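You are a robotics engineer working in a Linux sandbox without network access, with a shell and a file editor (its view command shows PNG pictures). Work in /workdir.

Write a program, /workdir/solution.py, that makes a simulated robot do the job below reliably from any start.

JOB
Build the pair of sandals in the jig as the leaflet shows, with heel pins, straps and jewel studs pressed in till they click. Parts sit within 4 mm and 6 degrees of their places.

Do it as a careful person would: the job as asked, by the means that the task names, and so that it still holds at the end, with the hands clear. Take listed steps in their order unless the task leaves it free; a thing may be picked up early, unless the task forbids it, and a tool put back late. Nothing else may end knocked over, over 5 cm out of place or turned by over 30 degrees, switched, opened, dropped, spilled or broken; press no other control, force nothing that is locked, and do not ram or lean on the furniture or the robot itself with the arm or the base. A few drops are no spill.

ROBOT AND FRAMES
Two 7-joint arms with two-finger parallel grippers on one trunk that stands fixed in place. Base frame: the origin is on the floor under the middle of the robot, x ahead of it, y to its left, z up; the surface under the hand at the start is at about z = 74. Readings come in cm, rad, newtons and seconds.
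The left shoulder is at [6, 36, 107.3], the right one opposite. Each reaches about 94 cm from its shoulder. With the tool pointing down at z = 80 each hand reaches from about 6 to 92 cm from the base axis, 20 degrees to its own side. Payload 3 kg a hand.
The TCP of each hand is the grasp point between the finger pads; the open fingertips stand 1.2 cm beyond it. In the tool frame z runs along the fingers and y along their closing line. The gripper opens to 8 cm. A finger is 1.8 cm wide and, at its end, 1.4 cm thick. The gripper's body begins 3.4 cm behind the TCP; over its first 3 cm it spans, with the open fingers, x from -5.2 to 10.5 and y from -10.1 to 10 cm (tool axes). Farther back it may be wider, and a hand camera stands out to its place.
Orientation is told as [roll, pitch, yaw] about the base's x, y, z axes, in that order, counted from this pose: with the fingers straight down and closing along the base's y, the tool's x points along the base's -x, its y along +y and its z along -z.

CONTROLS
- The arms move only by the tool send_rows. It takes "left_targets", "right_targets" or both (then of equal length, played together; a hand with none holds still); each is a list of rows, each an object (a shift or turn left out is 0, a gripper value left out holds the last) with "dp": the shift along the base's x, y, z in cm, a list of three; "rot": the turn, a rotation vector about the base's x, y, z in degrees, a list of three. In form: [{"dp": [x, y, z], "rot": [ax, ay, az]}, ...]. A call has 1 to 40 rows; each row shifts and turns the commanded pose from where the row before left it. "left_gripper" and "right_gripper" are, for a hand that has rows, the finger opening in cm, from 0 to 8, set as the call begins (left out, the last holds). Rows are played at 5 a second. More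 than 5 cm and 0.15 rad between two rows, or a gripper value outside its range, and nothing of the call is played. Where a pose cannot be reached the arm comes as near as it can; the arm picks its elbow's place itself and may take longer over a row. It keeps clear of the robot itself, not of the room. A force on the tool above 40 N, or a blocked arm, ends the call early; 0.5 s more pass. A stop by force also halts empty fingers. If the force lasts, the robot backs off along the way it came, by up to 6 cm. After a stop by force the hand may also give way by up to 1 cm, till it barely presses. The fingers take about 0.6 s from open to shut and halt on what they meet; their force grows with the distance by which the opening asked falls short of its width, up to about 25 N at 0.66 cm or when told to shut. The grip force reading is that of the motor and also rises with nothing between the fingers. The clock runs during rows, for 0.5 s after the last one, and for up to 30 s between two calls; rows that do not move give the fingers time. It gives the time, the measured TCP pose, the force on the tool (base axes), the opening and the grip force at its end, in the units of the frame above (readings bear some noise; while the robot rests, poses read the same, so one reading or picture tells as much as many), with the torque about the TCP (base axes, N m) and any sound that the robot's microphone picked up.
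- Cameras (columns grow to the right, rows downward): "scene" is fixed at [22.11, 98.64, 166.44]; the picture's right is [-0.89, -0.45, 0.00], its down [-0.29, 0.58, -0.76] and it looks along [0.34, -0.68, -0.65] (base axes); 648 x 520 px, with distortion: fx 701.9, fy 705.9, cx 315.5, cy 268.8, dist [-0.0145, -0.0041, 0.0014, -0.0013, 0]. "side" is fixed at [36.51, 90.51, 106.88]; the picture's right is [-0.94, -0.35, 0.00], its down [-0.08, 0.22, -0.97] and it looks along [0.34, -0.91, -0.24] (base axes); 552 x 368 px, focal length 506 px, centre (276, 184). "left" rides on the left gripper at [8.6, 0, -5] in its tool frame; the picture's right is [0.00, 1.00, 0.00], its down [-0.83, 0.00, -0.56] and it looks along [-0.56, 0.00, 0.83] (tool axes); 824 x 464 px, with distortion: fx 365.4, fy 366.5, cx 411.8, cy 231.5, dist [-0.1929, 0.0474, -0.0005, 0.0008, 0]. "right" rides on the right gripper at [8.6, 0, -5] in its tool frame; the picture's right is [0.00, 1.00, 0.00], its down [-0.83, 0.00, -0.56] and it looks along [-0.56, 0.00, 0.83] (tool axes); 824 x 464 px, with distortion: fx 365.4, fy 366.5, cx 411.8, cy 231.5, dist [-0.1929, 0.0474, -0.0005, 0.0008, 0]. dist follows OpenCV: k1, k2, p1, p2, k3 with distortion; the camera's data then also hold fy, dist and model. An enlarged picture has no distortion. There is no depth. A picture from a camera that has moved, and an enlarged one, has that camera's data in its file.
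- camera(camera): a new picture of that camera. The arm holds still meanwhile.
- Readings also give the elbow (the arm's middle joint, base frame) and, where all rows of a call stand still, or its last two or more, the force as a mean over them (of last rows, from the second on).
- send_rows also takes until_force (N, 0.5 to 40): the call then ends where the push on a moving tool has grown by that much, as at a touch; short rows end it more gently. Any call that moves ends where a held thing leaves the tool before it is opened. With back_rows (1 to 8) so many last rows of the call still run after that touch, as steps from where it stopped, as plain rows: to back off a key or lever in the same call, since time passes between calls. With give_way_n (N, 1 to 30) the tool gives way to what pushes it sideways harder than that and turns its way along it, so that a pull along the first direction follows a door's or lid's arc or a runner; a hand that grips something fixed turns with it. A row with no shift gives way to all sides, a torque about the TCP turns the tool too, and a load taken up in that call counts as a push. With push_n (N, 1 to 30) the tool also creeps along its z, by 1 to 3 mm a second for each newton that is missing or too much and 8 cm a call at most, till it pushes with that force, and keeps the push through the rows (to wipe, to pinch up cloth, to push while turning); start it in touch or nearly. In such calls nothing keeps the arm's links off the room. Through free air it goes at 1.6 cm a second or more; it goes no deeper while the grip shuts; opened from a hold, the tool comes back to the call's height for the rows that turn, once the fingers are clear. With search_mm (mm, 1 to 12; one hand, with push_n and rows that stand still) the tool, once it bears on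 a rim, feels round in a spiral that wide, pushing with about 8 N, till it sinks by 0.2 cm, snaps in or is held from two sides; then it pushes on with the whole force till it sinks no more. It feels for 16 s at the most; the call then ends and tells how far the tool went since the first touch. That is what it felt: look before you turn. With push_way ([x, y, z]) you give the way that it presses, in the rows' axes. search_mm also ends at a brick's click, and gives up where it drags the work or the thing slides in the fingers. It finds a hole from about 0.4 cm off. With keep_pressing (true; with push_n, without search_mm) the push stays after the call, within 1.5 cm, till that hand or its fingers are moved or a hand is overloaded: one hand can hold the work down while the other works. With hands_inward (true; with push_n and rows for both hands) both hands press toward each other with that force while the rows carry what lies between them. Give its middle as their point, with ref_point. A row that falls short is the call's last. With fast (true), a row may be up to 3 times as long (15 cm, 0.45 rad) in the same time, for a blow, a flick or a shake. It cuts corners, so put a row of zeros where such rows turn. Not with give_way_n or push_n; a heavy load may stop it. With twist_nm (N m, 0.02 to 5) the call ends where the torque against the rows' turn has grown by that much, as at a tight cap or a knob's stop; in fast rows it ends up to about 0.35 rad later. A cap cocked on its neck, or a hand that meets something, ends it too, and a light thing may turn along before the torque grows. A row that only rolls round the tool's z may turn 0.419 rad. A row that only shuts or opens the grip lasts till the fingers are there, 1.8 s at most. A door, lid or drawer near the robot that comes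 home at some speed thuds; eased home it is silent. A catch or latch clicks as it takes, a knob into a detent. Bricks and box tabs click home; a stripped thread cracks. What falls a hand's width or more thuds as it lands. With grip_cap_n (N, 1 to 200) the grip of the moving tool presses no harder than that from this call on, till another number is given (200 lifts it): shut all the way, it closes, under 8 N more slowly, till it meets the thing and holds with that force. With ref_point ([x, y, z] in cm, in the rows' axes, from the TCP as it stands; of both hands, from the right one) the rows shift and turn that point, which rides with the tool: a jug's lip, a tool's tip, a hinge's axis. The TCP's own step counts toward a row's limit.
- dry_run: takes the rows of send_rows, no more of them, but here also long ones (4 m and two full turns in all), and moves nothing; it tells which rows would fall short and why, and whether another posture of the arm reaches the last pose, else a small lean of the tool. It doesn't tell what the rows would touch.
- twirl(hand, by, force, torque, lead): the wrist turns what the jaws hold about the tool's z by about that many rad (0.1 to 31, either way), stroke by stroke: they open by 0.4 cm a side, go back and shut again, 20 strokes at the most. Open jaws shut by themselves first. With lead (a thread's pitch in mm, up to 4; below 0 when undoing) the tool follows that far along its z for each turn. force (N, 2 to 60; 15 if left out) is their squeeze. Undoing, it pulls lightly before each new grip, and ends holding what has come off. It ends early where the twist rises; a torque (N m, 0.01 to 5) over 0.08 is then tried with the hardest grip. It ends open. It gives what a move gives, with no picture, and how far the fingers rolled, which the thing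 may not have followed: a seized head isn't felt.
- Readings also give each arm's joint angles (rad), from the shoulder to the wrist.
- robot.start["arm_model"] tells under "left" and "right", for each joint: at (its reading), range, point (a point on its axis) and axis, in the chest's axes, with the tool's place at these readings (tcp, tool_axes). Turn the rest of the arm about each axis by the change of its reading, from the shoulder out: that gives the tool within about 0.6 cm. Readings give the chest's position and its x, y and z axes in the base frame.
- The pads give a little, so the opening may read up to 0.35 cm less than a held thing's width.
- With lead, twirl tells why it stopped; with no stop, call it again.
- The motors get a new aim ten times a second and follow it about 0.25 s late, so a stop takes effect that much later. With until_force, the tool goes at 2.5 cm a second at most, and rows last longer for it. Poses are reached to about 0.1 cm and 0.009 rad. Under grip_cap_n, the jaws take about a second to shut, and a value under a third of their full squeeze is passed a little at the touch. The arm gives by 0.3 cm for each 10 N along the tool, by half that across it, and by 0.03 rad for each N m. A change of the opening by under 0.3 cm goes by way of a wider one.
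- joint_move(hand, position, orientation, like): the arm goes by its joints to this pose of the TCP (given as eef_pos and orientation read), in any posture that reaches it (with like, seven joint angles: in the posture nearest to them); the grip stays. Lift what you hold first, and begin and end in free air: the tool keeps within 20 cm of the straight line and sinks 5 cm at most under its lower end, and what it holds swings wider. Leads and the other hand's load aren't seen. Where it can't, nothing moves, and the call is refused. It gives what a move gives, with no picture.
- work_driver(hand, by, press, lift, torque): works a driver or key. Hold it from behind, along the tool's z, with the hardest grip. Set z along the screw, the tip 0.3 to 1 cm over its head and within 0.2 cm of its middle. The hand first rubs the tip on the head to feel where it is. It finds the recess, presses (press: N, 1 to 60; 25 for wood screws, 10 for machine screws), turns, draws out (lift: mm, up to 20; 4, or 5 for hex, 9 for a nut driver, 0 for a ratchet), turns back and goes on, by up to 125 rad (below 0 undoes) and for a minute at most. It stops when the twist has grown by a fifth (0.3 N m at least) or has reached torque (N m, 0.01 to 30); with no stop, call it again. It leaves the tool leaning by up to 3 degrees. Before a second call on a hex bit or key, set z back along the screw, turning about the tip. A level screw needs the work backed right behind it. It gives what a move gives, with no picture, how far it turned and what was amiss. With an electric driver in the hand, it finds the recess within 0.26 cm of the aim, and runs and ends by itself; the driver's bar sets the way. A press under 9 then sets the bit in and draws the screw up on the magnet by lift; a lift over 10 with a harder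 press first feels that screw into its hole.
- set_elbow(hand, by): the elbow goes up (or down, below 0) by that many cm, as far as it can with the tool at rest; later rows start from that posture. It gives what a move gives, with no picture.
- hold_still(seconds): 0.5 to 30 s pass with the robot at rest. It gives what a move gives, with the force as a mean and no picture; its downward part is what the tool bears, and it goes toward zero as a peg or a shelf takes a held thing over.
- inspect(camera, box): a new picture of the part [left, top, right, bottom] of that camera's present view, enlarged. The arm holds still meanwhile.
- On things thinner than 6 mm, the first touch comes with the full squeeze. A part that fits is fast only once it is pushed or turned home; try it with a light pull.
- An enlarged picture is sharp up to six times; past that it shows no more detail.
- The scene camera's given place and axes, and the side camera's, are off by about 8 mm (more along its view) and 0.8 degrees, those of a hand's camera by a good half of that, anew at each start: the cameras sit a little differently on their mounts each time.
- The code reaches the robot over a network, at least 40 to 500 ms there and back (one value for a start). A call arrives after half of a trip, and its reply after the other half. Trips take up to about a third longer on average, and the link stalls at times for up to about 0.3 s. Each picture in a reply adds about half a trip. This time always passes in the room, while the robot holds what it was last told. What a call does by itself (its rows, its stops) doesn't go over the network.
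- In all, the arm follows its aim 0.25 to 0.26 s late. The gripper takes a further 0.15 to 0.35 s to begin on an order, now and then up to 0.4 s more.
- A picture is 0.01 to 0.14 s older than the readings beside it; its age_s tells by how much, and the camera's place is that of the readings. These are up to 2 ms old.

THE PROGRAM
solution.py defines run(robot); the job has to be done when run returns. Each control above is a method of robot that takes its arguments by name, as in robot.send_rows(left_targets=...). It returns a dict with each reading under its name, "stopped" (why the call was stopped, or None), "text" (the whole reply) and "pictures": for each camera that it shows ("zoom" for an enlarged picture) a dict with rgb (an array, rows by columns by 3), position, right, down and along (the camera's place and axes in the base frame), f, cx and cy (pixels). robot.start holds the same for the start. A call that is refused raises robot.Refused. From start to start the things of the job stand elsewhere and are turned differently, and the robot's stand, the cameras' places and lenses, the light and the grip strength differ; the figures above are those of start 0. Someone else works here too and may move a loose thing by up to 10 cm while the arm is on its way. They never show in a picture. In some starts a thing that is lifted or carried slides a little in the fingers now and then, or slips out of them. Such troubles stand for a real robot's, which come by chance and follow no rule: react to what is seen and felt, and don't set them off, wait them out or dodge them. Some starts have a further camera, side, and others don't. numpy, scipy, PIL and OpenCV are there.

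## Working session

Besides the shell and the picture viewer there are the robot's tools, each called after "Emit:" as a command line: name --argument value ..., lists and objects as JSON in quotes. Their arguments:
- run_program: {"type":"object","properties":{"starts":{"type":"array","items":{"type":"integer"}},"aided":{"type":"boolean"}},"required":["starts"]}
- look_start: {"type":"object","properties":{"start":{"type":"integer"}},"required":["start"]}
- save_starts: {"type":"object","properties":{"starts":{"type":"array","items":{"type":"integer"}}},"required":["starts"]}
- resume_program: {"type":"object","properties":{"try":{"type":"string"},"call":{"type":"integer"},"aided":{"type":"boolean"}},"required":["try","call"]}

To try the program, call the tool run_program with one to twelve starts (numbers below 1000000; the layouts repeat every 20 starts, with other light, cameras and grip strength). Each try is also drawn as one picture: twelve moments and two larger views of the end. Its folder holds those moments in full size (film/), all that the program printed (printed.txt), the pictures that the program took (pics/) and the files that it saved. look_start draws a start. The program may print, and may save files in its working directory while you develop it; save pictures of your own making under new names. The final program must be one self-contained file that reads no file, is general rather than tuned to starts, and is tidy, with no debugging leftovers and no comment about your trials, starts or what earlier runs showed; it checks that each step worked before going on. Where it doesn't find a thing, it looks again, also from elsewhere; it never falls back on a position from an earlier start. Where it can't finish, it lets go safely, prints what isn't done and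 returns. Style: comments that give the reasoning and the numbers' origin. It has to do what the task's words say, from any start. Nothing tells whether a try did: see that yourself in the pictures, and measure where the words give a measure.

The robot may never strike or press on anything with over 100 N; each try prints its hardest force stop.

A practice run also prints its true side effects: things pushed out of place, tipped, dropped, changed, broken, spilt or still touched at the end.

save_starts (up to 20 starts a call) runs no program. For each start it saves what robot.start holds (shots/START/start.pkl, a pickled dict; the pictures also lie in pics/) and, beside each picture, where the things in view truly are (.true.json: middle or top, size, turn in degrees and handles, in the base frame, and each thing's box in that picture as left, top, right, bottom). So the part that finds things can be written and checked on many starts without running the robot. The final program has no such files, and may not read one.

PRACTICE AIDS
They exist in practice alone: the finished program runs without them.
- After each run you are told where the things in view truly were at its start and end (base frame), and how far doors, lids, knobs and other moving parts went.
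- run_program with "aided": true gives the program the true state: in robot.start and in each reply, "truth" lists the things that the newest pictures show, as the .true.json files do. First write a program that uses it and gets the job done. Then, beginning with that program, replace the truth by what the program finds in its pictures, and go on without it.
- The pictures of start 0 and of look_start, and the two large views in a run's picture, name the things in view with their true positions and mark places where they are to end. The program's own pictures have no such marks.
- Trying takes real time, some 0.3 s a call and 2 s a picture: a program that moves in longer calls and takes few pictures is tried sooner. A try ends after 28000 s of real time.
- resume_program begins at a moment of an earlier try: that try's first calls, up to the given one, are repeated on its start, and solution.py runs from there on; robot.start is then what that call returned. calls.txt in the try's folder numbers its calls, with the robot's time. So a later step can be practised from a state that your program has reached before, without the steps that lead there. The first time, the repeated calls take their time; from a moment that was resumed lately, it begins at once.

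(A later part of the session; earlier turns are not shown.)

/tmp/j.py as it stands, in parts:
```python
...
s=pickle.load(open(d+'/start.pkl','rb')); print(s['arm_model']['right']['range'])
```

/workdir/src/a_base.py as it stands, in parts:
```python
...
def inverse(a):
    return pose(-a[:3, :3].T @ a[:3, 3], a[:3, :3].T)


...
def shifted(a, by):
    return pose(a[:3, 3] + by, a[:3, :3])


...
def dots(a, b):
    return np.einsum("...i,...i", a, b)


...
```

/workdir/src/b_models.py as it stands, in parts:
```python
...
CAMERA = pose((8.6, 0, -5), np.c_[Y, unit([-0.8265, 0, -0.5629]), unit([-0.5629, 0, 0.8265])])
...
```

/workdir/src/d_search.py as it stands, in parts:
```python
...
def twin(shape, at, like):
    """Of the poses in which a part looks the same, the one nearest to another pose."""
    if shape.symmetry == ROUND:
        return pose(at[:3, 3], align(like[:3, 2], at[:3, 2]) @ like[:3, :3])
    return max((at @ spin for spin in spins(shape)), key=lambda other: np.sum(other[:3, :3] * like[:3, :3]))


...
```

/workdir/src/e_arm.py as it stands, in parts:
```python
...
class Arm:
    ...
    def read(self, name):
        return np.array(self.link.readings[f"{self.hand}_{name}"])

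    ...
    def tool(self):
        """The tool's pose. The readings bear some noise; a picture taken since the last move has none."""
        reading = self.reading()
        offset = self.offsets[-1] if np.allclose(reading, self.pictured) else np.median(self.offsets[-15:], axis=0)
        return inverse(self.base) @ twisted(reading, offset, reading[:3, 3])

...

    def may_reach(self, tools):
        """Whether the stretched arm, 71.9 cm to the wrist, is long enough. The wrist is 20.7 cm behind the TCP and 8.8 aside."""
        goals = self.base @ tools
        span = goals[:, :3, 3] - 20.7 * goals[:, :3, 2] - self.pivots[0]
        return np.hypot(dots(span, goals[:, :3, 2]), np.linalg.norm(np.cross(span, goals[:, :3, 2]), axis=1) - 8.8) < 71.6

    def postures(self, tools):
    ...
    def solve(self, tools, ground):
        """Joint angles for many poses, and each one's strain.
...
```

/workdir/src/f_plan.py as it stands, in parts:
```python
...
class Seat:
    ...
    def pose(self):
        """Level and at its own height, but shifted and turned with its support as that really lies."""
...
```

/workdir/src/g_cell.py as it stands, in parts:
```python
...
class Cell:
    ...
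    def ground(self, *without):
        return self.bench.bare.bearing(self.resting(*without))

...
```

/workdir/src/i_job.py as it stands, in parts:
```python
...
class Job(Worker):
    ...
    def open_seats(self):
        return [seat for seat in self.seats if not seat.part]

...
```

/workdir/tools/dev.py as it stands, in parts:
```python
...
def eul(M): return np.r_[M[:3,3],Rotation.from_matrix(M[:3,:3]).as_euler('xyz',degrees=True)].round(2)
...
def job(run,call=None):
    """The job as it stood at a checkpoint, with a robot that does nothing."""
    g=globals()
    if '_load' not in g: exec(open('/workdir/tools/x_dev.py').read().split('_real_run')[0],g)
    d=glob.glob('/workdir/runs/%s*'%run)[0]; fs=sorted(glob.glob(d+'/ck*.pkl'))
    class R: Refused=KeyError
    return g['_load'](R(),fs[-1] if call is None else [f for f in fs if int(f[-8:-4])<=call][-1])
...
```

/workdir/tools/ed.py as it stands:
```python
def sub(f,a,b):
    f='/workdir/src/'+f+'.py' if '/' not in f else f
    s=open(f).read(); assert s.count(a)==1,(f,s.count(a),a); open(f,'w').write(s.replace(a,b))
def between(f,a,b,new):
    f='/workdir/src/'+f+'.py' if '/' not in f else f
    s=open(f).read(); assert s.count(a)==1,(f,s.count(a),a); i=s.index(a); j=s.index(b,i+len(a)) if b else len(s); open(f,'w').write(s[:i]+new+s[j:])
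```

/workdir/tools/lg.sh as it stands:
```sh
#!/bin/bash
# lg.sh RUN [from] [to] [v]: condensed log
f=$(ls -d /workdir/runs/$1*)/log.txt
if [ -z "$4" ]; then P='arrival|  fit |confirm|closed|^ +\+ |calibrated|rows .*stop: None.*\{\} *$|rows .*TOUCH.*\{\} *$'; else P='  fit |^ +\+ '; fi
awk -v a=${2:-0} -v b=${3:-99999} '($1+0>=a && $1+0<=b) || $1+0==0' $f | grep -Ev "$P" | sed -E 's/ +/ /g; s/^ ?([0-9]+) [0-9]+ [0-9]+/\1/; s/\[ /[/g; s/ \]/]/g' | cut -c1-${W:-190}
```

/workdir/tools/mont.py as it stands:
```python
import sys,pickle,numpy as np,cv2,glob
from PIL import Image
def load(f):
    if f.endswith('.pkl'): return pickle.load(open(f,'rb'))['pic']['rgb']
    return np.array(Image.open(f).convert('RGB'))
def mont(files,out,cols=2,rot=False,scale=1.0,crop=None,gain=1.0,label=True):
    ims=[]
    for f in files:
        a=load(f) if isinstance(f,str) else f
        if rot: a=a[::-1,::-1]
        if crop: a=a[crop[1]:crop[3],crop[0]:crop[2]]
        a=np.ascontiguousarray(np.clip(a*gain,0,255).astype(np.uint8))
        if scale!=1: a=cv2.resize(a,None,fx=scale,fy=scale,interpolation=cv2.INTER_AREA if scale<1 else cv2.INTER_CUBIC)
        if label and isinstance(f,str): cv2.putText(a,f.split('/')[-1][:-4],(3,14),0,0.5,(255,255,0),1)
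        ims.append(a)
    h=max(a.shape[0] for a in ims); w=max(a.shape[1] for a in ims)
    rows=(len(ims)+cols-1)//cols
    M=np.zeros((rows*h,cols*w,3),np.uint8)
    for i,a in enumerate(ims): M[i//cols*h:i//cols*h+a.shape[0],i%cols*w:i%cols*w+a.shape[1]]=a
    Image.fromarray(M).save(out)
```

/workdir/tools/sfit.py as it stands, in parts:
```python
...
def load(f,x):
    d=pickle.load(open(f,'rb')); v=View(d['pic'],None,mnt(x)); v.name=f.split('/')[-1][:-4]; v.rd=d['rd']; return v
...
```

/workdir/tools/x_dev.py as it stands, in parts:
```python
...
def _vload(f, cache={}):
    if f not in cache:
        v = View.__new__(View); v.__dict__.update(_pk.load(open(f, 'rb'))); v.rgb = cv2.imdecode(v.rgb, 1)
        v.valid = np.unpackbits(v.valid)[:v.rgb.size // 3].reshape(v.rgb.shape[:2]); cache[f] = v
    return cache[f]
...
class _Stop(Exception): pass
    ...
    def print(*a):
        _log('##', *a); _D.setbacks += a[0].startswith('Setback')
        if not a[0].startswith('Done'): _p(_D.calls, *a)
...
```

```bash
cd /workdir; W=230 tools/lg.sh 017_start48 0 99999 | grep -v ^left_ | tail -40; ls runs/017_start43/ck*; cat /tmp/j.py
```

```text
577 seat [0.08 0.03] [11.97 5.03 1.92 -0.13 -0.28 0.75] wanted [11.93 5. 1.9 0. 0. 0.37]
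577 ## Done: tall strap of the left sandal
579 PLAN tall strap [11.92 -31.77 1.36 -0.04 -0.01 8.07] -> tall strap of the right sandal 0.8 r w2.4/3.4 th0 lean0 yaw98 c0.0 | r w2.4/3.4 th0 lean0 yaw90 c0.1 
587 load 0.92 [-0.02 0.02 -0.02] [-0.04 0.24 -0.17] ['v180']
592 load 0.90 [-0.06 -0. 0.02] [-0.07 -0.92 0.01] ['v181', 'v182']
592 support [0.03 -5.02 5.42 0.17 -0.06 0.66] part [11.94 -4.76 4.44 0.95 0.26 0.09]
594 let go at [11.95 -4.94 2.04 -0.3 0.15 0.54]
598 seat [0.13 0.15] [11.9 -4.94 2.02 0.34 -0.18 -0.05] wanted [11.94 -4.87 1.9 0. 0. 0.66]
602 rows right 7 {'until_force': 5} stop: stopped in row 7 (right hand): TOUCH F [0.8, -1.2, 0.2] op 0.01 {'heard': 'snap'} 
603 rows right 10 {'push_n': 8} stop: None F [-2.3, -3.3, 7.8] op 0.01 {} ('', [64.54, 7.08, 81.7])
608 pressed 1
610 seat [0.12 0.06] [11.89 -4.95 1.95 0.08 -0.07 0.19] wanted [11.94 -4.87 1.9 0. 0. 0.66]
610 ## Done: tall strap of the right sandal
611 PLAN low strap [34.71 40.27 1.02 0.03 -0. 94.96] -> None 2.4 l w1.8/2.8 th18 lean17 yaw4 c0.4 | l w1.8/2.8 th18 lean18 yaw-90 c1.1 
621 load 0.97 [0.03 0.02 0.01] [-1.1 1.84 -0.12] ['v188']
624 let go at [-8.96 30.95 1.07 0.24 0.04 0.03]
630 examined low strap [-8.96 30.94 0.92 0. 0. 0.03] 0.00 -> low strap [-8.95 30.83 1. 0.03 -0.09 -0.13] 0.87 True ['v188', 'v189', 'v190']
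631 PLAN low strap [-8.95 30.83 1. 0.03 -0.09 -0.13] -> low strap of the left sandal 0.9 l w6.2/7.2 th8 lean8 yaw0 c0.3 | l w6.2/7.2 th8 lean8 yaw0 c0.3 
640 load 0.88 [0.02 0.03 0.02] [-0.05 4.92 0.07] ['v192']
645 load 0.69 [0.02 0. -0.01] [-0.13 -0.84 -0.21] ['v193', 'v194']
645 support [0. 4.99 5.38 0.03 -0.3 0.24] part [15.91 5.05 4.42 0.08 -1.09 0.87]
647 rows left 12 {'until_force': 5} stop: None F [-0.6, -0.4, 2.9] op 6.12 {'heard': 'snap'} 
647 let go at [15.92 4.99 1.94 0.13 0.21 0.03]
651 seat [0.09 0.05] [15.89 4.98 1.94 -0.11 0.38 -0.16] wanted [15.92 5.05 1.9 0. 0. 0.24]
651 ## Done: low strap of the left sandal
653 PLAN low strap [8.96 -24.85 1.36 0.02 -0. 99.6] -> low strap of the right sandal 1.2 r w6.2/7.2 th8 lean9 yaw99 c0.2 | r w6.2/7.2 th8 lean8 yaw-179 c0.6 
663 load 0.71 [0.04 0.04 -0.1] [-0.8 6.03 -0.13] ['v198']
668 load 0.91 [0.02 -0.01 0.06] [0.81 -6.28 0.4] ['v199', 'v200']
668 support [0.01 -4.99 5.41 0. -0.14 0.07] part [15.86 -4.92 4.43 -0.56 -6.42 -179.99]
671 load 0.94 [-0. -0. 0.01] [0.13 0.14 -0.09] ['v201', 'v202']
671 support [0.01 -4.99 5.39 -0.04 -0.2 0.06] part [16.17 -4.77 4.33 -0.42 -1.77 -179.65]
673 ## Setback: the right hand didn't arrive (out of reach)
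675 dry right hand would fall short: row 3, 4, 5, 6, 7 (row 3: joint 4 at its end (1 is at the shoulder); short by 9.4 cm and 1.082 rad; another posture of the arm reaches the last pose)
677 ## Setback: the right hand didn't arrive (out of reach)
679 ## Setback: the right hand didn't arrive (out of reach)
681 ## Setback: the right hand didn't arrive (out of reach)
683 ## Setback: the right hand didn't arrive (out of reach)
685 ## Setback: the right hand didn't arrive (out of reach)
685 stopped by config
685 end, cpu 455 rss 1010
runs/017_start43/ck0071.pkl
runs/017_start43/ck0086.pkl
runs/017_start43/ck0103.pkl
runs/017_start43/ck0121.pkl
runs/017_start43/ck0125.pkl
runs/017_start43/ck0129.pkl
runs/017_start43/ck0133.pkl
runs/017_start43/ck0137.pkl
runs/017_start43/ck0141.pkl
runs/017_start43/ck0145.pkl
runs/017_start43/ck0149.pkl
import glob,pickle,sys,numpy as np
np.set_printoptions(precision=2,suppress=True,linewidth=200)
d=glob.glob('/workdir/runs/%s*'%sys.argv[1])[0]
for f in sorted(glob.glob(d+'/ck*.pkl')):
    c=int(f[-8:-4])
    if int(sys.argv[2])<=c<=int(sys.argv[3]):
        r=pickle.load(open(f,'rb'))['readings']
        for h in sys.argv[4:]: print(c,h,np.array(r[h+'_joint angles']),r[h+'_elbow'],r[h+'_eef_pos'],r[h+'_orientation'])
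s=pickle.load(open(d+'/start.pkl','rb')); print(s['arm_model']['right']['range'])
```

```bash
cd /workdir; W=230 tools/lg.sh 017_start43 0 99999 | grep -v ^left_ | tail -40; cat src/c_vision.py | head -150
```

```text
33 search [-20 -48] [47 48] ['v019', 'v020', 'v021', 'v022'] 
39 examined low strap [38.44 -36.96 0.92 0.02 -0.09 19.94] 0.75 -> low strap [38.41 -36.97 1.01 -0.01 -0.02 19.94] 0.82 True ['v022', 'v023', 'v024']
45 examined pin [40.23 -28.67 1.51 -27.2 68.91 -14.8] 0.69 -> pin [40.18 -28.66 1.62 -14.47 70.7 -1.71] 0.81 True ['v024', 'v025', 'v026']
51 examined stud [-0.61 39.15 0.49 -0.01 -0. -7.03] 0.76 -> stud [-0.59 39.21 0.6 -0. 0. -3.52] 0.96 True ['v026', 'v027', 'v028']
56 examined pin [21.4 -4.79 1.61 -65.82 68.03 -54.82] 0.69 -> pin [21.38 -4.8 1.75 -70.3 64.97 -60.15] 0.94 True ['v028', 'v029', 'v030']
62 examined stud [28.61 -24.95 2.08 -3.26 5.61 16.03] 0.63 -> stud [28.59 -24.92 2.23 -0.01 -0. 4.3] 0.82 True ['v030', 'v031', 'v032']
71 search [18.03 3.75] [34.66 20.38] ['v033', 'v034', 'v035'] 
73 PLAN tall strap [20.16 2.85 1.36 7.64 -0.17 40.28] -> None 1.1 l w6.9/7.9 th0 lean7 yaw-139 c0.1 | l w6.9/7.9 th0 lean0 yaw0 c0.7 
81 load 0.94 [-0.07 -0. -0.01] [-0.06 -0.6 0.06] ['v037']
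84 let go at [-8.99 16.84 1.03 0.34 0.18 -179.9]
90 examined tall strap [-9. 16.85 0.92 0. 0. -179.9] 0.00 -> tall strap [-9.02 16.31 1.03 -0.01 0.04 -179.78] 0.89 True ['v037', 'v038', 'v039']
91 PLAN left footbed [-4.88 6.42 1.21 -2.46 -20.92 -43.76] -> None 3.6 l w5.5/6.5 th26 lean6 yaw-44 c1.4 | l w5.5/6.5 th26 lean9 yaw-90 c1.5 
98 load 0.93 [-0.02 -0.03 -0.01] [-0.41 -0.48 -0.64] ['v041']
101 let go at [-12.89 46.67 1.29 0.22 -17.59 -90.04]
107 examined left footbed [-12.9 46.68 0.83 0. -17.32 -89.98] 0.00 -> left footbed [-12.8 46.64 0.93 -0.03 -17.35 -90.78] 1.00 True ['v041', 'v042', 'v043']
108 PLAN pin [21.38 -4.8 1.75 -70.3 64.97 -60.15] -> None 3.5 l w3.4/4.4 th72 lean9 yaw-168 c0.6 | l w3.4/4.4 th72 lean0 yaw-60 c2.0 
116 load 0.97 [0.01 0.02 -0.03] [-0.04 -0.96 -0.13] ['v045']
119 let go at [-10.08 -15.27 1.74 -56.67 55.34 58.19]
125 examined pin [-10.07 -15.28 1.6 -56.33 55.25 58.47] 0.00 -> pin [-9.73 -15.1 1.72 -51.62 59.26 59.3] 0.93 True ['v045', 'v046', 'v047']
125 ## Setback: the hands can't get at the heel tip
129 examined heel tip [38.56 24.4 0.03 -0.13 0.01 -87.32] 0.00 -> heel tip [38.58 24.4 0.06 -0.02 -0.05 -87.36] 0.96 True ['v047', 'v048', 'v049']
129 ## Setback: the hands can't get at the heel tip
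133 examined heel tip [38.58 24.4 0.06 -0.02 -0.05 -87.36] 0.00 -> heel tip [38.6 24.4 0.04 -0.02 -0.05 -87.5] 0.97 True ['v049', 'v050', 'v051']
133 ## Setback: the hands can't get at the heel tip
137 examined heel tip [38.6 24.4 0.04 -0.02 -0.05 -87.5] 0.00 -> heel tip [38.6 24.41 0.02 -0.04 -0.05 -87.45] 0.97 True ['v051', 'v052', 'v053']
137 ## Setback: the hands can't get at the heel tip
141 examined heel tip [38.6 24.41 0.02 -0.04 -0.05 -87.45] 0.00 -> heel tip [38.59 24.41 0.06 -0.02 -0.03 -87.49] 0.97 True ['v053', 'v054', 'v055']
141 ## Setback: the hands can't get at the heel tip
145 examined heel tip [38.59 24.41 0.06 -0.02 -0.03 -87.49] 0.00 -> heel tip [38.57 24.43 0.09 -0.04 -0.05 -87.37] 0.98 True ['v055', 'v056', 'v057']
145 ## Setback: the hands can't get at the heel tip
149 examined heel tip [38.57 24.43 0.09 -0.04 -0.05 -87.37] 0.00 -> heel tip [38.58 24.4 0.09 -0. -0.04 -87.44] 0.96 True ['v057', 'v058', 'v059']
149 ## Setback: the hands can't get at the heel tip
149 stopped by config
149 end, cpu 619 rss 776


# ---------------------------------------------------------------- pictures

def colour_tables():
    """For each colour its chance, 0 to 255, over a grid of 64 x 64 x 64 tints."""
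    tints = np.indices((64, 64, 64), np.float32).reshape(3, -1).T * TINT_STEP + TINT_LOW
    odds = {name: np.exp(-0.5 * (((tints - mean) / spread) ** 2).sum(axis=1)) / np.prod(spread)
            for name, (mean, spread) in COLOURS.items()}
    total = sum(odds.values()) + 2      # the 2 is a floor for colours of no class
    return {name: np.uint8(255 * value / total) for name, value in odds.items()}


TINT_LOW, TINT_STEP = np.float32([-0.7, -0.5, 2.6]), np.float32([0.021, 0.024, 0.05])
CHANCES = colour_tables()


class View:
    """A pinhole picture and where it was taken from."""

    def __init__(self, picture, hand=None, mount=np.eye(4), cast=np.zeros(3)):
        self.hand, self.cast = hand, cast
        self.f, self.cx, self.cy = picture["f"], picture["cx"], picture["cy"]
        self.rgb = picture["rgb"]
        self.valid = np.ones(self.rgb.shape[:2], np.uint8)
        if "dist" in picture:
            self.straighten(picture)
        u, _, vt = np.linalg.svd(np.array([picture["right"], picture["down"], picture["along"]]).T)
        self.told = pose(picture["position"], u @ vt)
        self.pose = self.told @ mount
        self.screens = np.zeros((0, 3, 3))      # triangles, in the camera's frame, that block its sight
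        self.levels, self.coats, self.votes = {}, {}, None

    def straighten(self, picture):
        """Takes the lens's distortion out; the picture grows so as to keep its corners."""
        height, width = self.rgb.shape[:2]
        size = (int(width * 1.25), int(height * 1.2))
        old = np.array([[self.f, 0, self.cx], [0, picture["fy"], self.cy], [0, 0, 1]])
        self.cx, self.cy = size[0] / 2, size[1] / 2
        new = np.array([[self.f, 0, self.cx], [0, self.f, self.cy], [0, 0, 1]])
        maps = cv2.initUndistortRectifyMap(old, np.array(picture["dist"]), None, new, size, cv2.CV_32FC1)
        self.rgb = cv2.remap(self.rgb, *maps, cv2.INTER_CUBIC, borderMode=cv2.BORDER_REPLICATE)
        self.valid = cv2.erode(cv2.remap(self.valid, *maps, cv2.INTER_NEAREST), np.ones((5, 5)))

    def seen_from(self, frame):
        """The same picture with its pose told in another frame, such as a hand's."""
        other = copy.copy(self)
        other.pose = inverse(frame) @ self.pose
        return other

    def local(self, points):
        return (points - self.pose[:3, 3]) @ self.pose[:3, :3]

    def pixels(self, local):
        return local[..., :2] / np.maximum(local[..., 2:], 0.5) * self.f + [self.cx, self.cy]

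    def project(self, points):
        return self.pixels(self.local(points))

    def rays(self, pixels):
        pixels = np.asarray(pixels, float)
        flat = (pixels - [self.cx, self.cy]) / self.f
        return unit(np.concatenate([flat, np.ones_like(flat[..., :1])], axis=-1) @ self.pose[:3, :3].T)

    def look_up(self, image, pixels, outside=0):
        """Values of a one-channel image of this picture's size at these pixels."""
        column, row = np.rint(pixels[..., 0]).astype(int), np.rint(pixels[..., 1]).astype(int)
        inside = (column >= 0) & (column < image.shape[1]) & (row >= 0) & (row < image.shape[0])
        return np.where(inside, image[row * inside, column * inside], outside)

    def shows(self, points):
        local = self.local(np.asarray(points))
        return (local[..., 2] > 2) & (self.look_up(self.valid, self.pixels(local)) > 0)

    def tints(self):
        """Each pixel's two colour ratios and brightness, with the camera's cast taken out."""
        r, g, b = np.log(cv2.GaussianBlur(self.rgb, (0, 0), 0.8) + np.float32(8)).transpose(2, 0, 1)
        return np.stack([r - g, g - b, (r + g + b) / 3], axis=-1) - np.float32(self.cast)

    def off_colour(self):
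        """By how much the wood and the green table differ from their usual tints."""
        some = self.tints()[::4, ::4][self.valid[::4, ::4] > 0]
        off = np.vstack([some - COLOURS[name][0] for name in ("wood", "green")] + [np.zeros(3)])
        return np.median(off[(np.abs(off[:, :2]) < 0.12).all(axis=1)], axis=0)

    def coat(self, paint):
        """For each pixel the chance, 0 to 255, that it has one of these colours."""
        if not self.coats:
            bins = np.clip((self.tints() - TINT_LOW) / TINT_STEP + 0.5, 0, 63).astype(np.int32) @ np.int32([4096, 64, 1])
            self.coats.update({(name,): table[bins] for name, table in CHANCES.items()})
        if paint not in self.coats:
            self.coats[paint] = sum(self.coats[name, ] for name in paint)
        return self.coats[paint]

    def steps(self, scale, within):
        """For each pixel, 0 to 1, whether a sharp step in colour lies near. scale is in pixels to a cm."""
        blur = max(0.6, 0.04 * scale)
        colours = np.log(cv2.GaussianBlur(self.rgb, (0, 0), blur) + np.float32(20))
        slope = np.hypot(cv2.Sobel(colours, -1, 1, 0), cv2.Sobel(colours, -1, 0, 1)).max(axis=2) * blur
        size = int(within * scale / 2) * 2 + 1
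        return cv2.dilate(np.clip(slope / 0.25 - 0.5, 0, 1), np.ones((size, size)))

    def cover(self, groups, margin):
        """The pixels in or near the convex outline of one of these groups of points."""
        mask = np.zeros_like(self.valid)
        for points in groups:
            outline = cv2.convexHull(np.rint(self.project(points)).astype(np.int32))
            if self.local(points)[:, 2].min() > 0.5:
                cv2.polylines(cv2.fillConvexPoly(mask, outline, 1), [outline], True, 1, margin)
        return mask > 0

    def profiles(self, pixels, step):
        """Log colour at these pixels, smoothed to suit samples that lie step pixels apart.

        The logarithm gives an edge on a black part about the weight of one on a white part.
        """
        level = int(np.clip(np.floor(np.log2(max(step, 1)) + 0.3), 0, 4))
        if level not in self.levels:
            image = self.rgb
            for _ in range(level):
                image = cv2.pyrDown(image)
            self.levels[level] = image if level else cv2.GaussianBlur(image, (0, 0), 0.6)
        colours = cv2.remap(self.levels[level], np.float32(pixels / 2 ** level), None, cv2.INTER_LINEAR,
                            borderMode=cv2.BORDER_REPLICATE)
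        return np.log(colours + np.float32(20))

    def depths(self, triangles):
        """Depth of the nearest of these triangles and the screens, for every third pixel."""
        nearness = np.full(self.valid[::3, ::3].shape, 1e-3, np.float32)
        corners = np.concatenate([self.local(triangles), self.screens])
        rows, columns = np.indices(nearness.shape, np.float32) * 3
        for triangle in corners[(corners[..., 2].max(axis=1) > 1) & (np.linalg.det(corners) < -1e-6)]:
            outline = []        # what lies more than 1 cm before the camera
            for a, b in zip(triangle, np.roll(triangle, -1, axis=0)):
                outline += [a] * bool(a[2] > 1)
                if (a[2] > 1) != (b[2] > 1):
                    outline.append(a + (b - a) * (1 - a[2]) / (b[2] - a[2]))
            spots = np.rint(self.pixels(np.array(outline)) / 3).astype(np.int32)
            low, high = np.maximum(spots.min(axis=0), 0), np.maximum(spots.max(axis=0) + 1, 0)
            window = np.s_[low[1]:high[1], low[0]:high[0]]
            if nearness[window].size:
                inside = cv2.fillConvexPoly(np.zeros(nearness[window].shape, np.uint8), spots - low, 1)
                a, b, c = np.linalg.solve(triangle, np.ones(3))
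                plane = (a * (columns[window] - self.cx) + b * (rows[window] - self.cy)) / self.f + c
                nearness[window] = np.maximum(nearness[window], np.minimum(plane, 1 / max(triangle[:, 2].min(), 1)) * inside)
        return 1 / nearness

    def hides(self, points, triangles):
        """Which of the points lie behind one of the triangles or of this view's screens."""
        local = self.local(points)
```

```bash
cd /workdir/tools; cat > /tmp/e1.py <<'EOF'
from ed import *
sub('e_arm','''    def may_reach(self, tools):
        """Whether the stretched arm, 71.9 cm to the wrist, is long enough. The wrist is 20.7 cm behind the TCP and 8.8 aside."""
        goals = self.base @ tools
        span = goals[:, :3, 3] - 20.7 * goals[:, :3, 2] - self.pivots[0]
        return np.hypot(dots(span, goals[:, :3, 2]), np.linalg.norm(np.cross(span, goals[:, :3, 2]), axis=1) - 8.8) < 71.6
''','''    def reach_left(self, tools):
        """The cm that the stretched arm, 71.9 to the wrist, has to spare. The wrist is 20.7 cm behind the TCP and 8.8 aside."""
        goals = self.base @ tools
        span = goals[:, :3, 3] - 20.7 * goals[:, :3, 2] - self.pivots[0]
        return 71.9 - np.hypot(dots(span, goals[:, :3, 2]), np.linalg.norm(np.cross(span, goals[:, :3, 2]), axis=1) - 8.8)

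    def may_reach(self, tools):
        return self.reach_left(tools) > 0.3
''')
EOF
python /tmp/e1.py; cat > /tmp/t1.py <<'EOF'
from dev import *
j=job('017_start48',675)
import dev
a=j.arms[1]
for v in ('v200','v202'):
    V=dev._vload('/workdir/runs/017_start48/%s.pkl'%v); T=inverse(a.base)@V.told@inverse(CAMERA)
    print(V.hand,eul(T),a.reach_left(T[None]),a.solve(T[None],j.ground()))
print(eul(a.tool()),a.reach_left(a.tool()[None]),a.read('joint angles'),a.read('elbow'))
seat=j.open_seats()[0]; print(seat)
if a.load:
    for h in (0,2.5):
        T=shifted(twin(a.load.part.shape,seat.pose(),a.tool()@a.load.at),h*Z)@inverse(a.load.at); print(h,eul(T),a.reach_left(T[None]),a.solve(T[None],j.ground()))
EOF
OMP_NUM_THREADS=1 PYTHONPATH=. python /tmp/t1.py; ls ../runs/017_start48/ck06*; python /tmp/j.py 017_start48 650 700 right
```

```text
../runs/017_start48/ck0610.pkl
../runs/017_start48/ck0626.pkl
../runs/017_start48/ck0651.pkl
../runs/017_start48/ck0673.pkl
../runs/017_start48/ck0677.pkl
../runs/017_start48/ck0679.pkl
../runs/017_start48/ck0681.pkl
../runs/017_start48/ck0683.pkl
../runs/017_start48/ck0685.pkl
651 right [-0.    0.43  0.7   2.1   1.51  0.07 -1.98] [25.07, -30.81, 133.37] [58.53, -0.38, 92.76] [0.005, -0.768, 1.045]
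673 right [ 0.57  1.6   0.14  0.11 -0.04  1.57 -2.57] [31.72, -18.27, 98.42] [68.87, 7.34, 79.23] [-0.002, -0.17, -3.135]
677 right [ 0.56  1.52  0.25  0.12 -0.16  1.66 -2.56] [31.92, -17.29, 101.14] [69.1, 7.38, 84.99] [0.005, -0.171, -3.135]
679 right [ 0.56  1.52  0.25  0.11 -0.16  1.66 -2.54] [32.05, -17.48, 100.94] [69.08, 7.39, 84.94] [0.004, -0.173, 3.129]
681 right [ 0.56  1.52  0.32  0.12 -0.23  1.66 -2.52] [31.92, -17.23, 101.05] [69.06, 7.42, 84.88] [0.014, -0.169, 3.11]
683 right [ 0.56  1.52  0.32  0.11 -0.23  1.66 -2.5 ] [31.79, -16.94, 100.94] [69.04, 7.42, 84.93] [0.014, -0.169, 3.092]
685 right [ 0.55  1.53  0.42  0.1  -0.33  1.66 -2.48] [31.11, -16.62, 100.89] [68.92, 7.44, 84.84] [0.018, -0.171, 3.078]
[[-2.86234, 2.86234], [-1.72788, 1.72788], [-2.86234, 2.86234], [0.10472, 3.03687], [-2.86234, 2.86234], [-0.57596, 3.12414], [-3.64774, 2.07694]]Traceback (most recent call last):
  File "/tmp/e1.py", line 1, in <module>
    from ed import *
ModuleNotFoundError: No module named 'ed'
Traceback (most recent call last):
  File "/tmp/t1.py", line 1, in <module>
    from dev import *
  File "/workdir/tools/dev.py", line 3, in <module>
    for _f in sorted(glob.glob('/workdir/src/*.py')): exec(compile(open(_f).read(),_f,'exec'))
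                                                      ~~~~^^^^^^^^^^^^^^^^^^^^^^^^^^^^^^^^^^^^
  File "/workdir/src/a_base.py", line 6, in <module>
    import cv2
ModuleNotFoundError: No module named 'cv2'
```

```bash
cd /workdir/tools; echo $PYTHONPATH; export OMP_NUM_THREADS=1 PYTHONPATH=$PYTHONPATH:/workdir/tools; python /tmp/e1.py; python /tmp/t1.py
```

```text
right [  16.08   -4.93    6.   -179.14   14.9     0.38] [-0.16] (array([[ 0.55,  0.01,  0.08,  2.25, -0.  ,  0.88,  0.63]]), array([inf]))
right [  16.28   -4.77    5.91 -179.45   10.39    0.6 ] [0.94] (array([[ 0.53,  1.22,  0.11,  0.8 , -0.  ,  1.27, -2.58]]), array([0.41]))
[  16.27   -4.7     5.32 -179.91    9.8     0.45] [0.95] [ 0.57  1.6   0.14  0.11 -0.04  1.57 -2.57] [ 31.72 -18.27  98.42]
low strap of the right sandal
0 [  15.98   -4.97    3.49 -179.88    8.62    0.24] [1.52] (array([[ 0.53,  1.21,  0.1 ,  0.89, -0.02,  1.18, -2.56]]), array([0.19]))
2.5 [  15.98   -4.97    5.99 -179.88    8.62    0.24] [1.77] (array([[ 0.53,  1.15,  0.11,  0.92, -0.01,  1.2 , -2.56]]), array([0.13]))
```

```bash
cd /workdir; for r in 015_start20 015_start24 015_start31 015_start33 016_start40 016_start41 016_start44 017_start42 017_start45 017_start48; do echo == $r; awk '/PLAN pin.*-> pin/{p=1} p{print} /Done: pin|Setback/{p=0}' runs/$r/log.txt | grep -E "PLAN|let go|  seat|push_n|until_force': 15|Setback" | sed -E 's/ +/ /g' | cut -c1-170; done
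```

```text
== 015_start20
 379 781 1079 PLAN pin [-10.9 17.13 1.73 69.78 -23.63 -81.51] -> pin of the left sandal 3.8 r w3.4/4.4 th36 lean35 yaw-179 c1.3 | r w3.4/4.4 th36 lean36 yaw179 c2.2 
 386 796 1093 rows right 6 {'until_force': 15} stop: None F [-0.5, -1.0, -0.8] op 3.2 {} 
 387 796 1096 ## Setback: there is no clear way for the right hand
 396 818 1147 PLAN pin [ -10.63 -23.17 1.68 69.55 -23.6 -111.9 ] -> pin of the left sandal 4.1 r w3.4/4.4 th18 lean53 yaw149 c2.9 | r w3.4/4.4 th18 lean18 yaw59 c0.6 
 405 852 1159 rows right 6 {'until_force': 15} stop: None F [-0.1, 0.6, 0.2] op 3.16 {} 
 415 870 1189 rows right 12 {'until_force': 15} stop: stopped in row 10 (right hand): TOUCH F [0.0, -0.6, -0.7] op 3.16 {} 
 415 870 1189 let go at [ 0.07 5.14 7.83 -0.17 0.19 175.04]
 419 873 1197 seat [0.21 1.98] [ 0.08 5. 7.84 1.42 -0.55 175.03] wanted [ 0.04 5.1 5.9 0. 0. -0.3 ]
 423 882 1208 rows right 10 {'push_n': 12} stop: None F [-1.9, -2.3, 9.6] op 0.0 {} 
 424 884 1216 rows right 10 {'push_n': 20} stop: None F [-7.3, -6.3, 20.8] op 0.0 {'heard': 'snap'} 
 425 887 1223 rows right 10 {'push_n': 30} stop: None F [-11.8, -7.7, 29.3] op 0.0 {} 
 426 888 1226 ## Setback: the right hand didn't arrive (out of reach)
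== 015_start24
 377 880 1159 PLAN pin [-10.73 31.09 1.72 -14.62 70.87 166.64] -> pin of the left sandal 4.5 r w3.4/4.4 th36 lean35 yaw-177 c1.9 | r w3.4/4.4 th36 lean36 yaw-149 c2.1 
 377 880 1161 ## Setback: there is no clear way for the right hand
 383 912 1202 PLAN pin [ -10.74 31.07 1.71 -0.01 71.49 -177.85] -> pin of the left sandal 5.2 r w3.4/4.4 th36 lean35 yaw-177 c2.6 | r w3.4/4.4 th36 lean36 yaw-179 c2.0 
 383 912 1203 ## Setback: there is no clear way for the right hand
 389 945 1246 PLAN pin [ -10.76 31.1 1.71 0.01 71.53 -177.93] -> pin of the left sandal 5.8 r w3.4/4.4 th45 lean26 yaw2 c2.1 | r w3.4/4.4 th45 lean45 yaw30 c3.2 
 389 945 1248 ## Setback: there is no clear way for the right hand
 395 978 1291 PLAN pin [-10.77 31.09 1.73 -14.6 70.87 166.73] -> pin of the left sandal 5.9 r w3.4/4.4 th36 lean35 yaw-177 c3.3 | r w3.4/4.4 th36 lean36 yaw-149 c2.1 
 395 978 1293 ## Setback: there is no clear way for the right hand
== 015_start31
== 015_start33
== 016_start40
 376 793 1281 PLAN pin [ -9.96 -15.3 1.84 -14.76 71.06 106.44] -> pin of the left sandal 3.5 r w3.4/4.4 th18 lean53 yaw122 c2.5 | r w3.4/4.4 th18 lean18 yaw60 c0.7 
 385 810 1298 rows right 6 {'until_force': 15} stop: None F [-0.3, 1.3, -0.2] op 3.24 {} 
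 393 825 1328 rows right 11 {'until_force': 15} stop: None F [-0.2, 2.2, 10.4] op 3.24 {} 
 393 825 1328 let go at [ 0.09 5.04 7.02 -0.19 0.02 55.33]
 398 830 1337 seat [0.1 1.09] [ 0.01 4.99 6.98 -0.32 0.12 55.33] wanted [0.1 5.03 5.9 0. 0. 0.24]
 402 840 1348 rows right 10 {'push_n': 12} stop: None F [-2.2, -2.7, 10.4] op 0.0 {} ('', [52.64, 7.1, 82.11])
 403 842 1355 rows right 10 {'push_n': 20} stop: None F [-3.3, -4.1, 19.5] op 0.0 {'heard': 'snap'} ('', [52.58, 7.1, 81.54])
 404 845 1367 rows right 10 {'push_n': 30} stop: None F [-5.2, -6.0, 30.4] op 0.0 {} ('', [52.58, 7.13, 81.53])
 411 857 1385 seat [0.06 0.01] [ 0.05 5.06 5.89 -0.15 -0.52 55.33] wanted [0.1 5.03 5.9 0. 0. 0.24]
 430 912 1469 PLAN pin [ 39.09 -31.98 1.64 -45.69 63.03 -27.99] -> pin of the right sandal 4.0 r w0.5/1.5 th90 lean18 yaw20 c0.7 | l w3.4/4.4 th0 lean0 yaw179 c0.2 HANDOV
 437 934 1481 rows right 6 {'until_force': 15} stop: None F [0.0, -0.3, -0.4] op 0.34 {} 
 461 978 1547 rows left 11 {'until_force': 15} stop: None F [-1.5, 1.6, 10.3] op 3.24 {} 
 461 978 1547 let go at [ 0.08 -5.07 7.19 -0.07 -0.25 -20.34]
 466 982 1557 seat [0.15 1.32] [ 0.05 -5.08 7.2 -0.82 0.42 -20.35] wanted [-0.04 -4.98 5.9 0. 0. -0.19]
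 470 991 1571 rows left 10 {'push_n': 12} stop: None F [-1.6, 1.8, 9.9] op 0.02 {} ('', [52.71, -3.16, 82.39])
 471 993 1577 rows left 10 {'push_n': 20} stop: None F [-8.4, 6.3, 21.1] op 0.02 {'heard': 'snap'} ('', [52.67, -3.19, 81.56])
 472 996 1583 rows left 10 {'push_n': 30} stop: None F [-10.5, 9.7, 29.1] op 0.02 {} ('', [52.66, -3.2, 81.54])
 478 1003 1595 seat [0.14 0.03] [ 0. -5.08 5.92 -0.29 -0.27 -20.34] wanted [-0.04 -4.98 5.9 0. 0. -0.19]
== 016_start41
 308 678 1127 PLAN pin [-11.09 16.91 1.73 -56.13 55.19 121.21] -> pin of the left sandal 3.6 r w3.4/4.4 th36 lean35 yaw-177 c1.3 | r w3.4/4.4 th36 lean36 yaw-179 c2.1 
 317 694 1143 rows right 6 {'until_force': 15} stop: None F [-0.4, 0.0, -0.9] op 3.26 {} 
 325 710 1169 rows right 10 {'until_force': 15} stop: stopped in row 8 (right hand): TOUCH F [0.1, 0.9, -0.5] op 3.26 {} 
 325 710 1169 let go at [ 0.1 5.03 7.85 -0.01 0.01 150.79]
 329 713 1177 seat [0.07 1.76] [ 0.03 4.99 7.63 0.87 -0.23 150.79] wanted [0.04 4.97 5.9 0. 0. 0.81]
 333 722 1187 rows right 10 {'push_n': 12} stop: None F [-3.0, -2.9, 10.4] op 0.0 {} ('', [52.67, 2.0, 82.79])
 334 725 1193 rows right 10 {'push_n': 20} stop: None F [-6.9, -7.0, 20.8] op 0.0 {'heard': 'snap'} ('', [52.63, 2.0, 81.55])
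 335 728 1200 rows right 10 {'push_n': 30} stop: None F [-9.1, -7.2, 32.0] op 0.0 {} ('', [52.67, 2.04, 81.54])
 342 740 1214 seat [0.08 0.02] [ 0.07 4.99 5.9 -0.54 -0.18 150.79] wanted [0.04 4.97 5.9 0. 0. 0.81]
 344 747 1222 PLAN pin [ 16.04 14.71 2.55 -1.5 63.85 -163.24] -> pin of the right sandal 3.0 r w3.4/4.4 th27 lean36 yaw-161 c1.2 | r w3.4/4.4 th27 lean27 yaw-150 c1.2 
 351 764 1236 rows right 6 {'until_force': 15} stop: None F [-0.8, 1.0, 0.2] op 3.15 {} 
 360 782 1261 rows right 11 {'until_force': 15} stop: None F [0.1, -0.6, 10.7] op 3.15 {} 
 360 782 1261 let go at [ 0.09 -4.89 6.85 0.06 0.15 -151.01]
 365 787 1270 seat [0.11 0.93] [ 0.05 -4.9 6.81 -0.03 -0.6 -151.01] wanted [-0.05 -4.96 5.9 0. 0. 0.03]
 370 801 1283 rows right 10 {'push_n': 12} stop: None F [-1.8, -3.2, 10.8] op 0.0 {} ('', [52.69, -7.9, 81.95])
 371 803 1290 rows right 10 {'push_n': 20} stop: None F [-5.3, -4.6, 19.6] op 0.0 {'heard': 'snap'} ('', [52.7, -7.9, 81.54])
 372 806 1296 rows right 10 {'push_n': 30} stop: None F [-6.8, -7.8, 29.9] op 0.0 {} ('', [52.73, -7.88, 81.53])
 378 815 1309 seat [0.17 0.09] [ 0.08 -4.94 5.97 -0.24 0.61 -151.02] wanted [-0.05 -4.96 5.9 0. 0. 0.03]
== 016_start44
 351 749 1215 PLAN pin [19.96 17.18 2.16 72.69 51.08 31.75] -> pin of the left sandal 3.3 l w0.5/1.5 th90 lean10 yaw-44 c0.1 | r w3.4/4.4 th0 lean0 yaw-179 c0.2 HANDOVER 
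 360 764 1227 rows left 6 {'until_force': 15} stop: None F [-0.1, 0.0, -0.5] op 0.33 {} 
 382 804 1278 rows right 10 {'until_force': 15} stop: stopped in row 7 (right hand): TOUCH F [-0.2, -0.7, -0.3] op 3.19 {} 
 382 804 1278 let go at [-0.03 4.96 8.06 0.07 -0.35 37.9 ]
 386 808 1284 seat [0.12 2.11] [-0.16 5. 7.97 -0.18 -1.4 37.91] wanted [-0.1 4.94 5.9 0. 0. 0.18]
 390 816 1293 rows right 10 {'push_n': 12} stop: None F [-0.7, -1.9, 11.9] op 0.0 {} ('', [52.53, 2.05, 83.56])
 391 818 1300 rows right 10 {'push_n': 20} stop: None F [-1.8, -2.7, 16.4] op 0.0 {'heard': 'snap'} ('', [52.51, 2.07, 81.55])
 392 821 1307 rows right 10 {'push_n': 30} stop: None F [-6.3, -7.1, 30.7] op 0.0 {} ('', [52.54, 2.1, 81.54])
 398 827 1318 seat [0.17 0.05] [-0.02 5.03 5.92 -0.64 -0.54 37.91] wanted [-0.1 4.94 5.9 0. 0. 0.18]
 416 880 1390 PLAN pin [-10.08 -15.41 1.81 -11.55 70.53 111.65] -> pin of the right sandal 3.8 r w3.4/4.4 th18 lean52 yaw123 c2.5 | r w3.4/4.4 th18 lean18 yaw-150 c0.7 
 423 900 1404 rows right 6 {'until_force': 15} stop: None F [-0.1, -0.4, -0.8] op 3.22 {} 
 432 918 1436 rows right 11 {'until_force': 15} stop: stopped in row 9 (right hand): TOUCH F [0.5, 0.5, 0.0] op 3.22 {} 
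 432 918 1436 let go at [ 0.02 -4.86 7.85 -0.11 0.12 -154.75]
 436 922 1443 seat [0.18 1.97] [ 0.03 -4.94 7.83 -0.99 -1.1 -154.75] wanted [-0.09 -4.83 5.9 0. 0. -0.32]
 441 934 1457 rows right 10 {'push_n': 12} stop: None F [-0.1, -0.2, 10.3] op 0.0 {} ('', [52.66, -7.89, 83.02])
 442 936 1464 rows right 10 {'push_n': 20} stop: None F [-3.7, -2.2, 18.7] op 0.0 {'heard': 'snap'} ('', [52.58, -7.91, 81.8])
 443 938 1467 rows right 10 {'push_n': 30} stop: stopped in row 5 (right hand): the force on the tool passed its limit at 40 N (the readings are from after the stop); the
 449 952 1481 seat [0.14 0.14] [ 0.02 -4.91 6.03 -0.6 -0.14 -154.75] wanted [-0.09 -4.83 5.9 0. 0. -0.32]
== 017_start42
 558 1290 1428 PLAN pin [ 33.46 28.7 1.71 -66.01 52.59 -12.18] -> pin of the left sandal 6.9 l w0.4/1.4 th90 lean41 yaw137 c2.0 | r w3.4/4.4 th18 lean18 yaw59 c0.9 HANDOV
 565 1309 1440 rows left 6 {'until_force': 15} stop: None F [-0.5, -0.1, 0.1] op 0.37 {} 
 590 1361 1489 rows right 10 {'until_force': 15} stop: None F [2.4, -0.8, 8.8] op 3.19 {} 
 590 1361 1489 let go at [ 0.05 5.1 7.34 0.14 0.43 -125.68]
 595 1366 1497 seat [0.05 1.45] [ 0.05 5.01 7.33 -0.12 -0.75 -125.68] wanted [ 0.03 5.01 5.9 0. 0. -0.59]
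 600 1378 1506 rows right 10 {'push_n': 8} stop: None F [-2.7, -1.3, 7.9] op 0.03 {} ('', [52.64, 12.08, 82.99])
 601 1380 1510 rows right 10 {'push_n': 15} stop: None F [-1.5, -3.0, 8.8] op 0.03 {} ('', [52.65, 12.1, 81.85])
 602 1383 1514 rows right 10 {'push_n': 22} stop: None F [-7.8, -7.6, 22.2] op 0.03 {'heard': 'snap'} ('', [52.57, 12.09, 81.57])
 609 1395 1525 seat [0.12 0.06] [ 0.07 5.07 5.94 -0.6 0.38 -125.68] wanted [ 0.03 5.01 5.9 0. 0. -0.59]
 631 1484 1614 PLAN pin [ -10.8 -30.45 1.66 14.6 70.86 -172.72] -> pin of the right sandal 4.0 l w3.4/4.4 th36 lean35 yaw171 c1.6 | l w3.4/4.4 th36 lean36 yaw-179 c2.1 
 638 1503 1625 rows left 6 {'until_force': 15} stop: None F [0.3, 0.8, -0.4] op 3.21 {} 
 650 1525 1654 rows left 10 {'until_force': 15} stop: stopped in row 9 (left hand): TOUCH F [-0.3, -0.1, -2.1] op 3.21 {} 
 650 1525 1654 let go at [ 0.01 -4.91 7.81 -0. 0.08 -174.89]
 654 1529 1661 seat [0.12 1.73] [ -0.06 -4.97 7.61 -0.5 -0.4 -174.88] wanted [-0.01 -4.87 5.9 0. 0. 0.17]
 659 1544 1671 rows left 10 {'push_n': 8} stop: None F [-2.1, 1.1, 8.4] op 0.0 {} ('', [52.61, 1.88, 83.22])
 660 1546 1676 rows left 10 {'push_n': 15} stop: None F [-1.6, -0.6, 11.0] op 0.0 {} ('', [52.62, 1.9, 82.23])
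 661 1550 1681 rows left 10 {'push_n': 22} stop: None F [-4.9, 3.4, 23.2] op 0.0 {'heard': 'snap'} ('', [52.62, 1.9, 81.55])
 669 1567 1696 seat [0.15 0.03] [ -0.02 -4.97 5.91 0.53 -0.22 -174.89] wanted [-0.01 -4.87 5.9 0. 0. 0.17]
== 017_start45
 439 895 1153 PLAN pin [ 27.82 40.7 1.61 -34.61 66.55 87.32] -> pin of the left sandal 4.7 l w3.4/4.4 th36 lean36 yaw109 c1.8 | l w3.4/4.4 th36 lean36 yaw179 c2.1 
 446 912 1163 rows left 6 {'until_force': 15} stop: None F [0.3, 0.2, 0.4] op 3.21 {} 
 458 936 1188 rows left 12 {'until_force': 15} stop: stopped in row 8 (left hand): TOUCH F [0.0, -0.1, -1.9] op 3.2 {} 
 458 936 1188 let go at [ 0.07 4.91 7.86 -0.11 -0.1 -179.41]
 462 940 1193 seat [0.08 1.83] [ -0.03 4.92 7.71 -0.01 -0.76 -179.41] wanted [-0.02 4.91 5.9 0. 0. -0.23]
 467 949 1202 rows left 10 {'push_n': 8} stop: None F [-0.3, -1.5, 6.2] op 0.0 {} ('', [52.56, 11.86, 83.34])
 468 951 1205 rows left 10 {'push_n': 15} stop: None F [-1.9, -1.1, 9.0] op 0.0 {} ('', [52.59, 11.9, 82.24])
 469 954 1210 rows left 10 {'push_n': 22} stop: None F [-5.9, 0.9, 22.5] op 0.0 {'heard': 'snap'} ('', [52.6, 11.85, 81.56])
 476 967 1222 seat [ 0.13 -0.01] [ 0.05 5.02 5.88 -0.17 -0.44 -179.41] wanted [-0.02 4.91 5.9 0. 0. -0.23]
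 497 1017 1272 PLAN pin [-10.75 -16.19 1.72 20.77 69.51 173.52] -> pin of the right sandal 3.5 r w3.4/4.4 th27 lean43 yaw151 c1.7 | r w3.4/4.4 th27 lean27 yaw-150 c1.3 
 504 1033 1280 rows right 6 {'until_force': 15} stop: None F [0.4, -1.0, 0.1] op 3.21 {} 
 514 1051 1301 rows right 9 {'until_force': 15} stop: stopped in row 8 (right hand): TOUCH F [0.9, -0.1, -2.1] op 3.21 {} 
 514 1051 1301 let go at [ -0.07 -4.83 7.84 0.07 -0.19 -142.6 ]
 518 1054 1308 seat [0.62 1.9 ] [ -0.02 -5.43 7.66 -3.31 3.65 -142.71] wanted [-0.11 -4.85 5.9 0. 0. -0.36]
 518 1054 1308 ## Setback: the pin lies beside its place
 526 1070 1325 PLAN pin [ -0.09 -5.45 7.63 -2.98 3.68 -142.53] -> pin of the right sandal 0.6 l w3.4/4.4 th0 lean4 yaw-103 c0.0 | l w3.4/4.4 th0 lean0 yaw179 c0.1 
 536 1086 1337 rows left 6 {'until_force': 15} stop: None F [-0.4, -0.1, -1.6] op 3.2 {} 
 542 1096 1358 ## Setback: the right footbed of the right sandal doesn't lie as it did
== 017_start48
 438 820 1170 PLAN pin [ 26.9 33.43 2.17 74.88 76.8 -149.9 ] -> pin of the left sandal 5.2 l w3.4/4.4 th36 lean50 yaw134 c1.8 | l w3.4/4.4 th36 lean36 yaw-179 c2.1 
 445 852 1179 rows left 6 {'until_force': 15} stop: None F [0.6, 0.3, -0.3] op 3.16 {} 
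 457 876 1204 rows left 10 {'until_force': 15} stop: stopped in row 8 (left hand): TOUCH F [0.5, -0.6, -1.7] op 3.16 {} 
 457 876 1204 let go at [ 0.07 4.97 7.85 -0. 0.14 -166.88]
 461 879 1209 seat [0.09 1.9 ] [ 0.01 4.96 7.77 -0.12 -0.93 -166.88] wanted [0.02 4.93 5.9 0. 0. 0.16]
 466 892 1219 rows left 10 {'push_n': 8} stop: None F [-1.4, 0.8, 8.9] op 0.0 {} ('', [52.64, 16.95, 83.4])
 467 895 1222 rows left 10 {'push_n': 15} stop: None F [-1.4, 0.0, 9.3] op 0.0 {} ('', [52.59, 16.95, 82.27])
 468 898 1226 rows left 10 {'push_n': 22} stop: None F [-7.5, 3.9, 22.2] op 0.0 {'heard': 'snap'} ('', [52.61, 16.92, 81.55])
 476 913 1240 seat [ 0.1 -0.02] [ 0.08 5. 5.87 -0.29 -0.22 -166.88] wanted [0.02 4.93 5.9 0. 0. 0.16]
 495 957 1286 PLAN pin [ -11.06 -16.59 1.69 37.76 66.36 -162.09] -> pin of the right sandal 3.4 r w3.4/4.4 th27 lean44 yaw157 c1.7 | r w3.4/4.4 th27 lean27 yaw60 c1.2 
 501 973 1294 rows right 6 {'until_force': 15} stop: None F [0.3, 0.4, -1.0] op 3.18 {} 
 510 989 1314 rows right 11 {'until_force': 15} stop: stopped in row 9 (right hand): TOUCH F [0.1, -0.7, -1.3] op 3.18 {} 
 510 989 1314 let go at [ 0.14 -4.85 7.83 -0.3 -0.3 75.48]
 514 993 1321 seat [0.12 1.7 ] [-0. -4.92 7.58 0.19 0.61 75.48] wanted [ 0.09 -4.95 5.9 0. 0. 0.33]
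 519 1001 1329 rows right 10 {'push_n': 8} stop: None F [-0.8, -1.3, 9.1] op 0.0 {} ('', [52.68, 7.23, 83.25])
 520 1004 1333 rows right 10 {'push_n': 15} stop: None F [-2.1, -1.9, 10.8] op 0.0 {} ('', [52.68, 7.24, 82.13])
 521 1006 1338 rows right 10 {'push_n': 22} stop: None F [-4.7, -3.6, 21.9] op 0.0 {'heard': 'snap'} ('', [52.67, 7.25, 81.53])
 528 1017 1347 seat [0.11 0.06] [ 0.06 -4.9 5.94 0.11 -0.66 75.47] wanted [ 0.09 -4.95 5.9 0. 0. 0.33]
```

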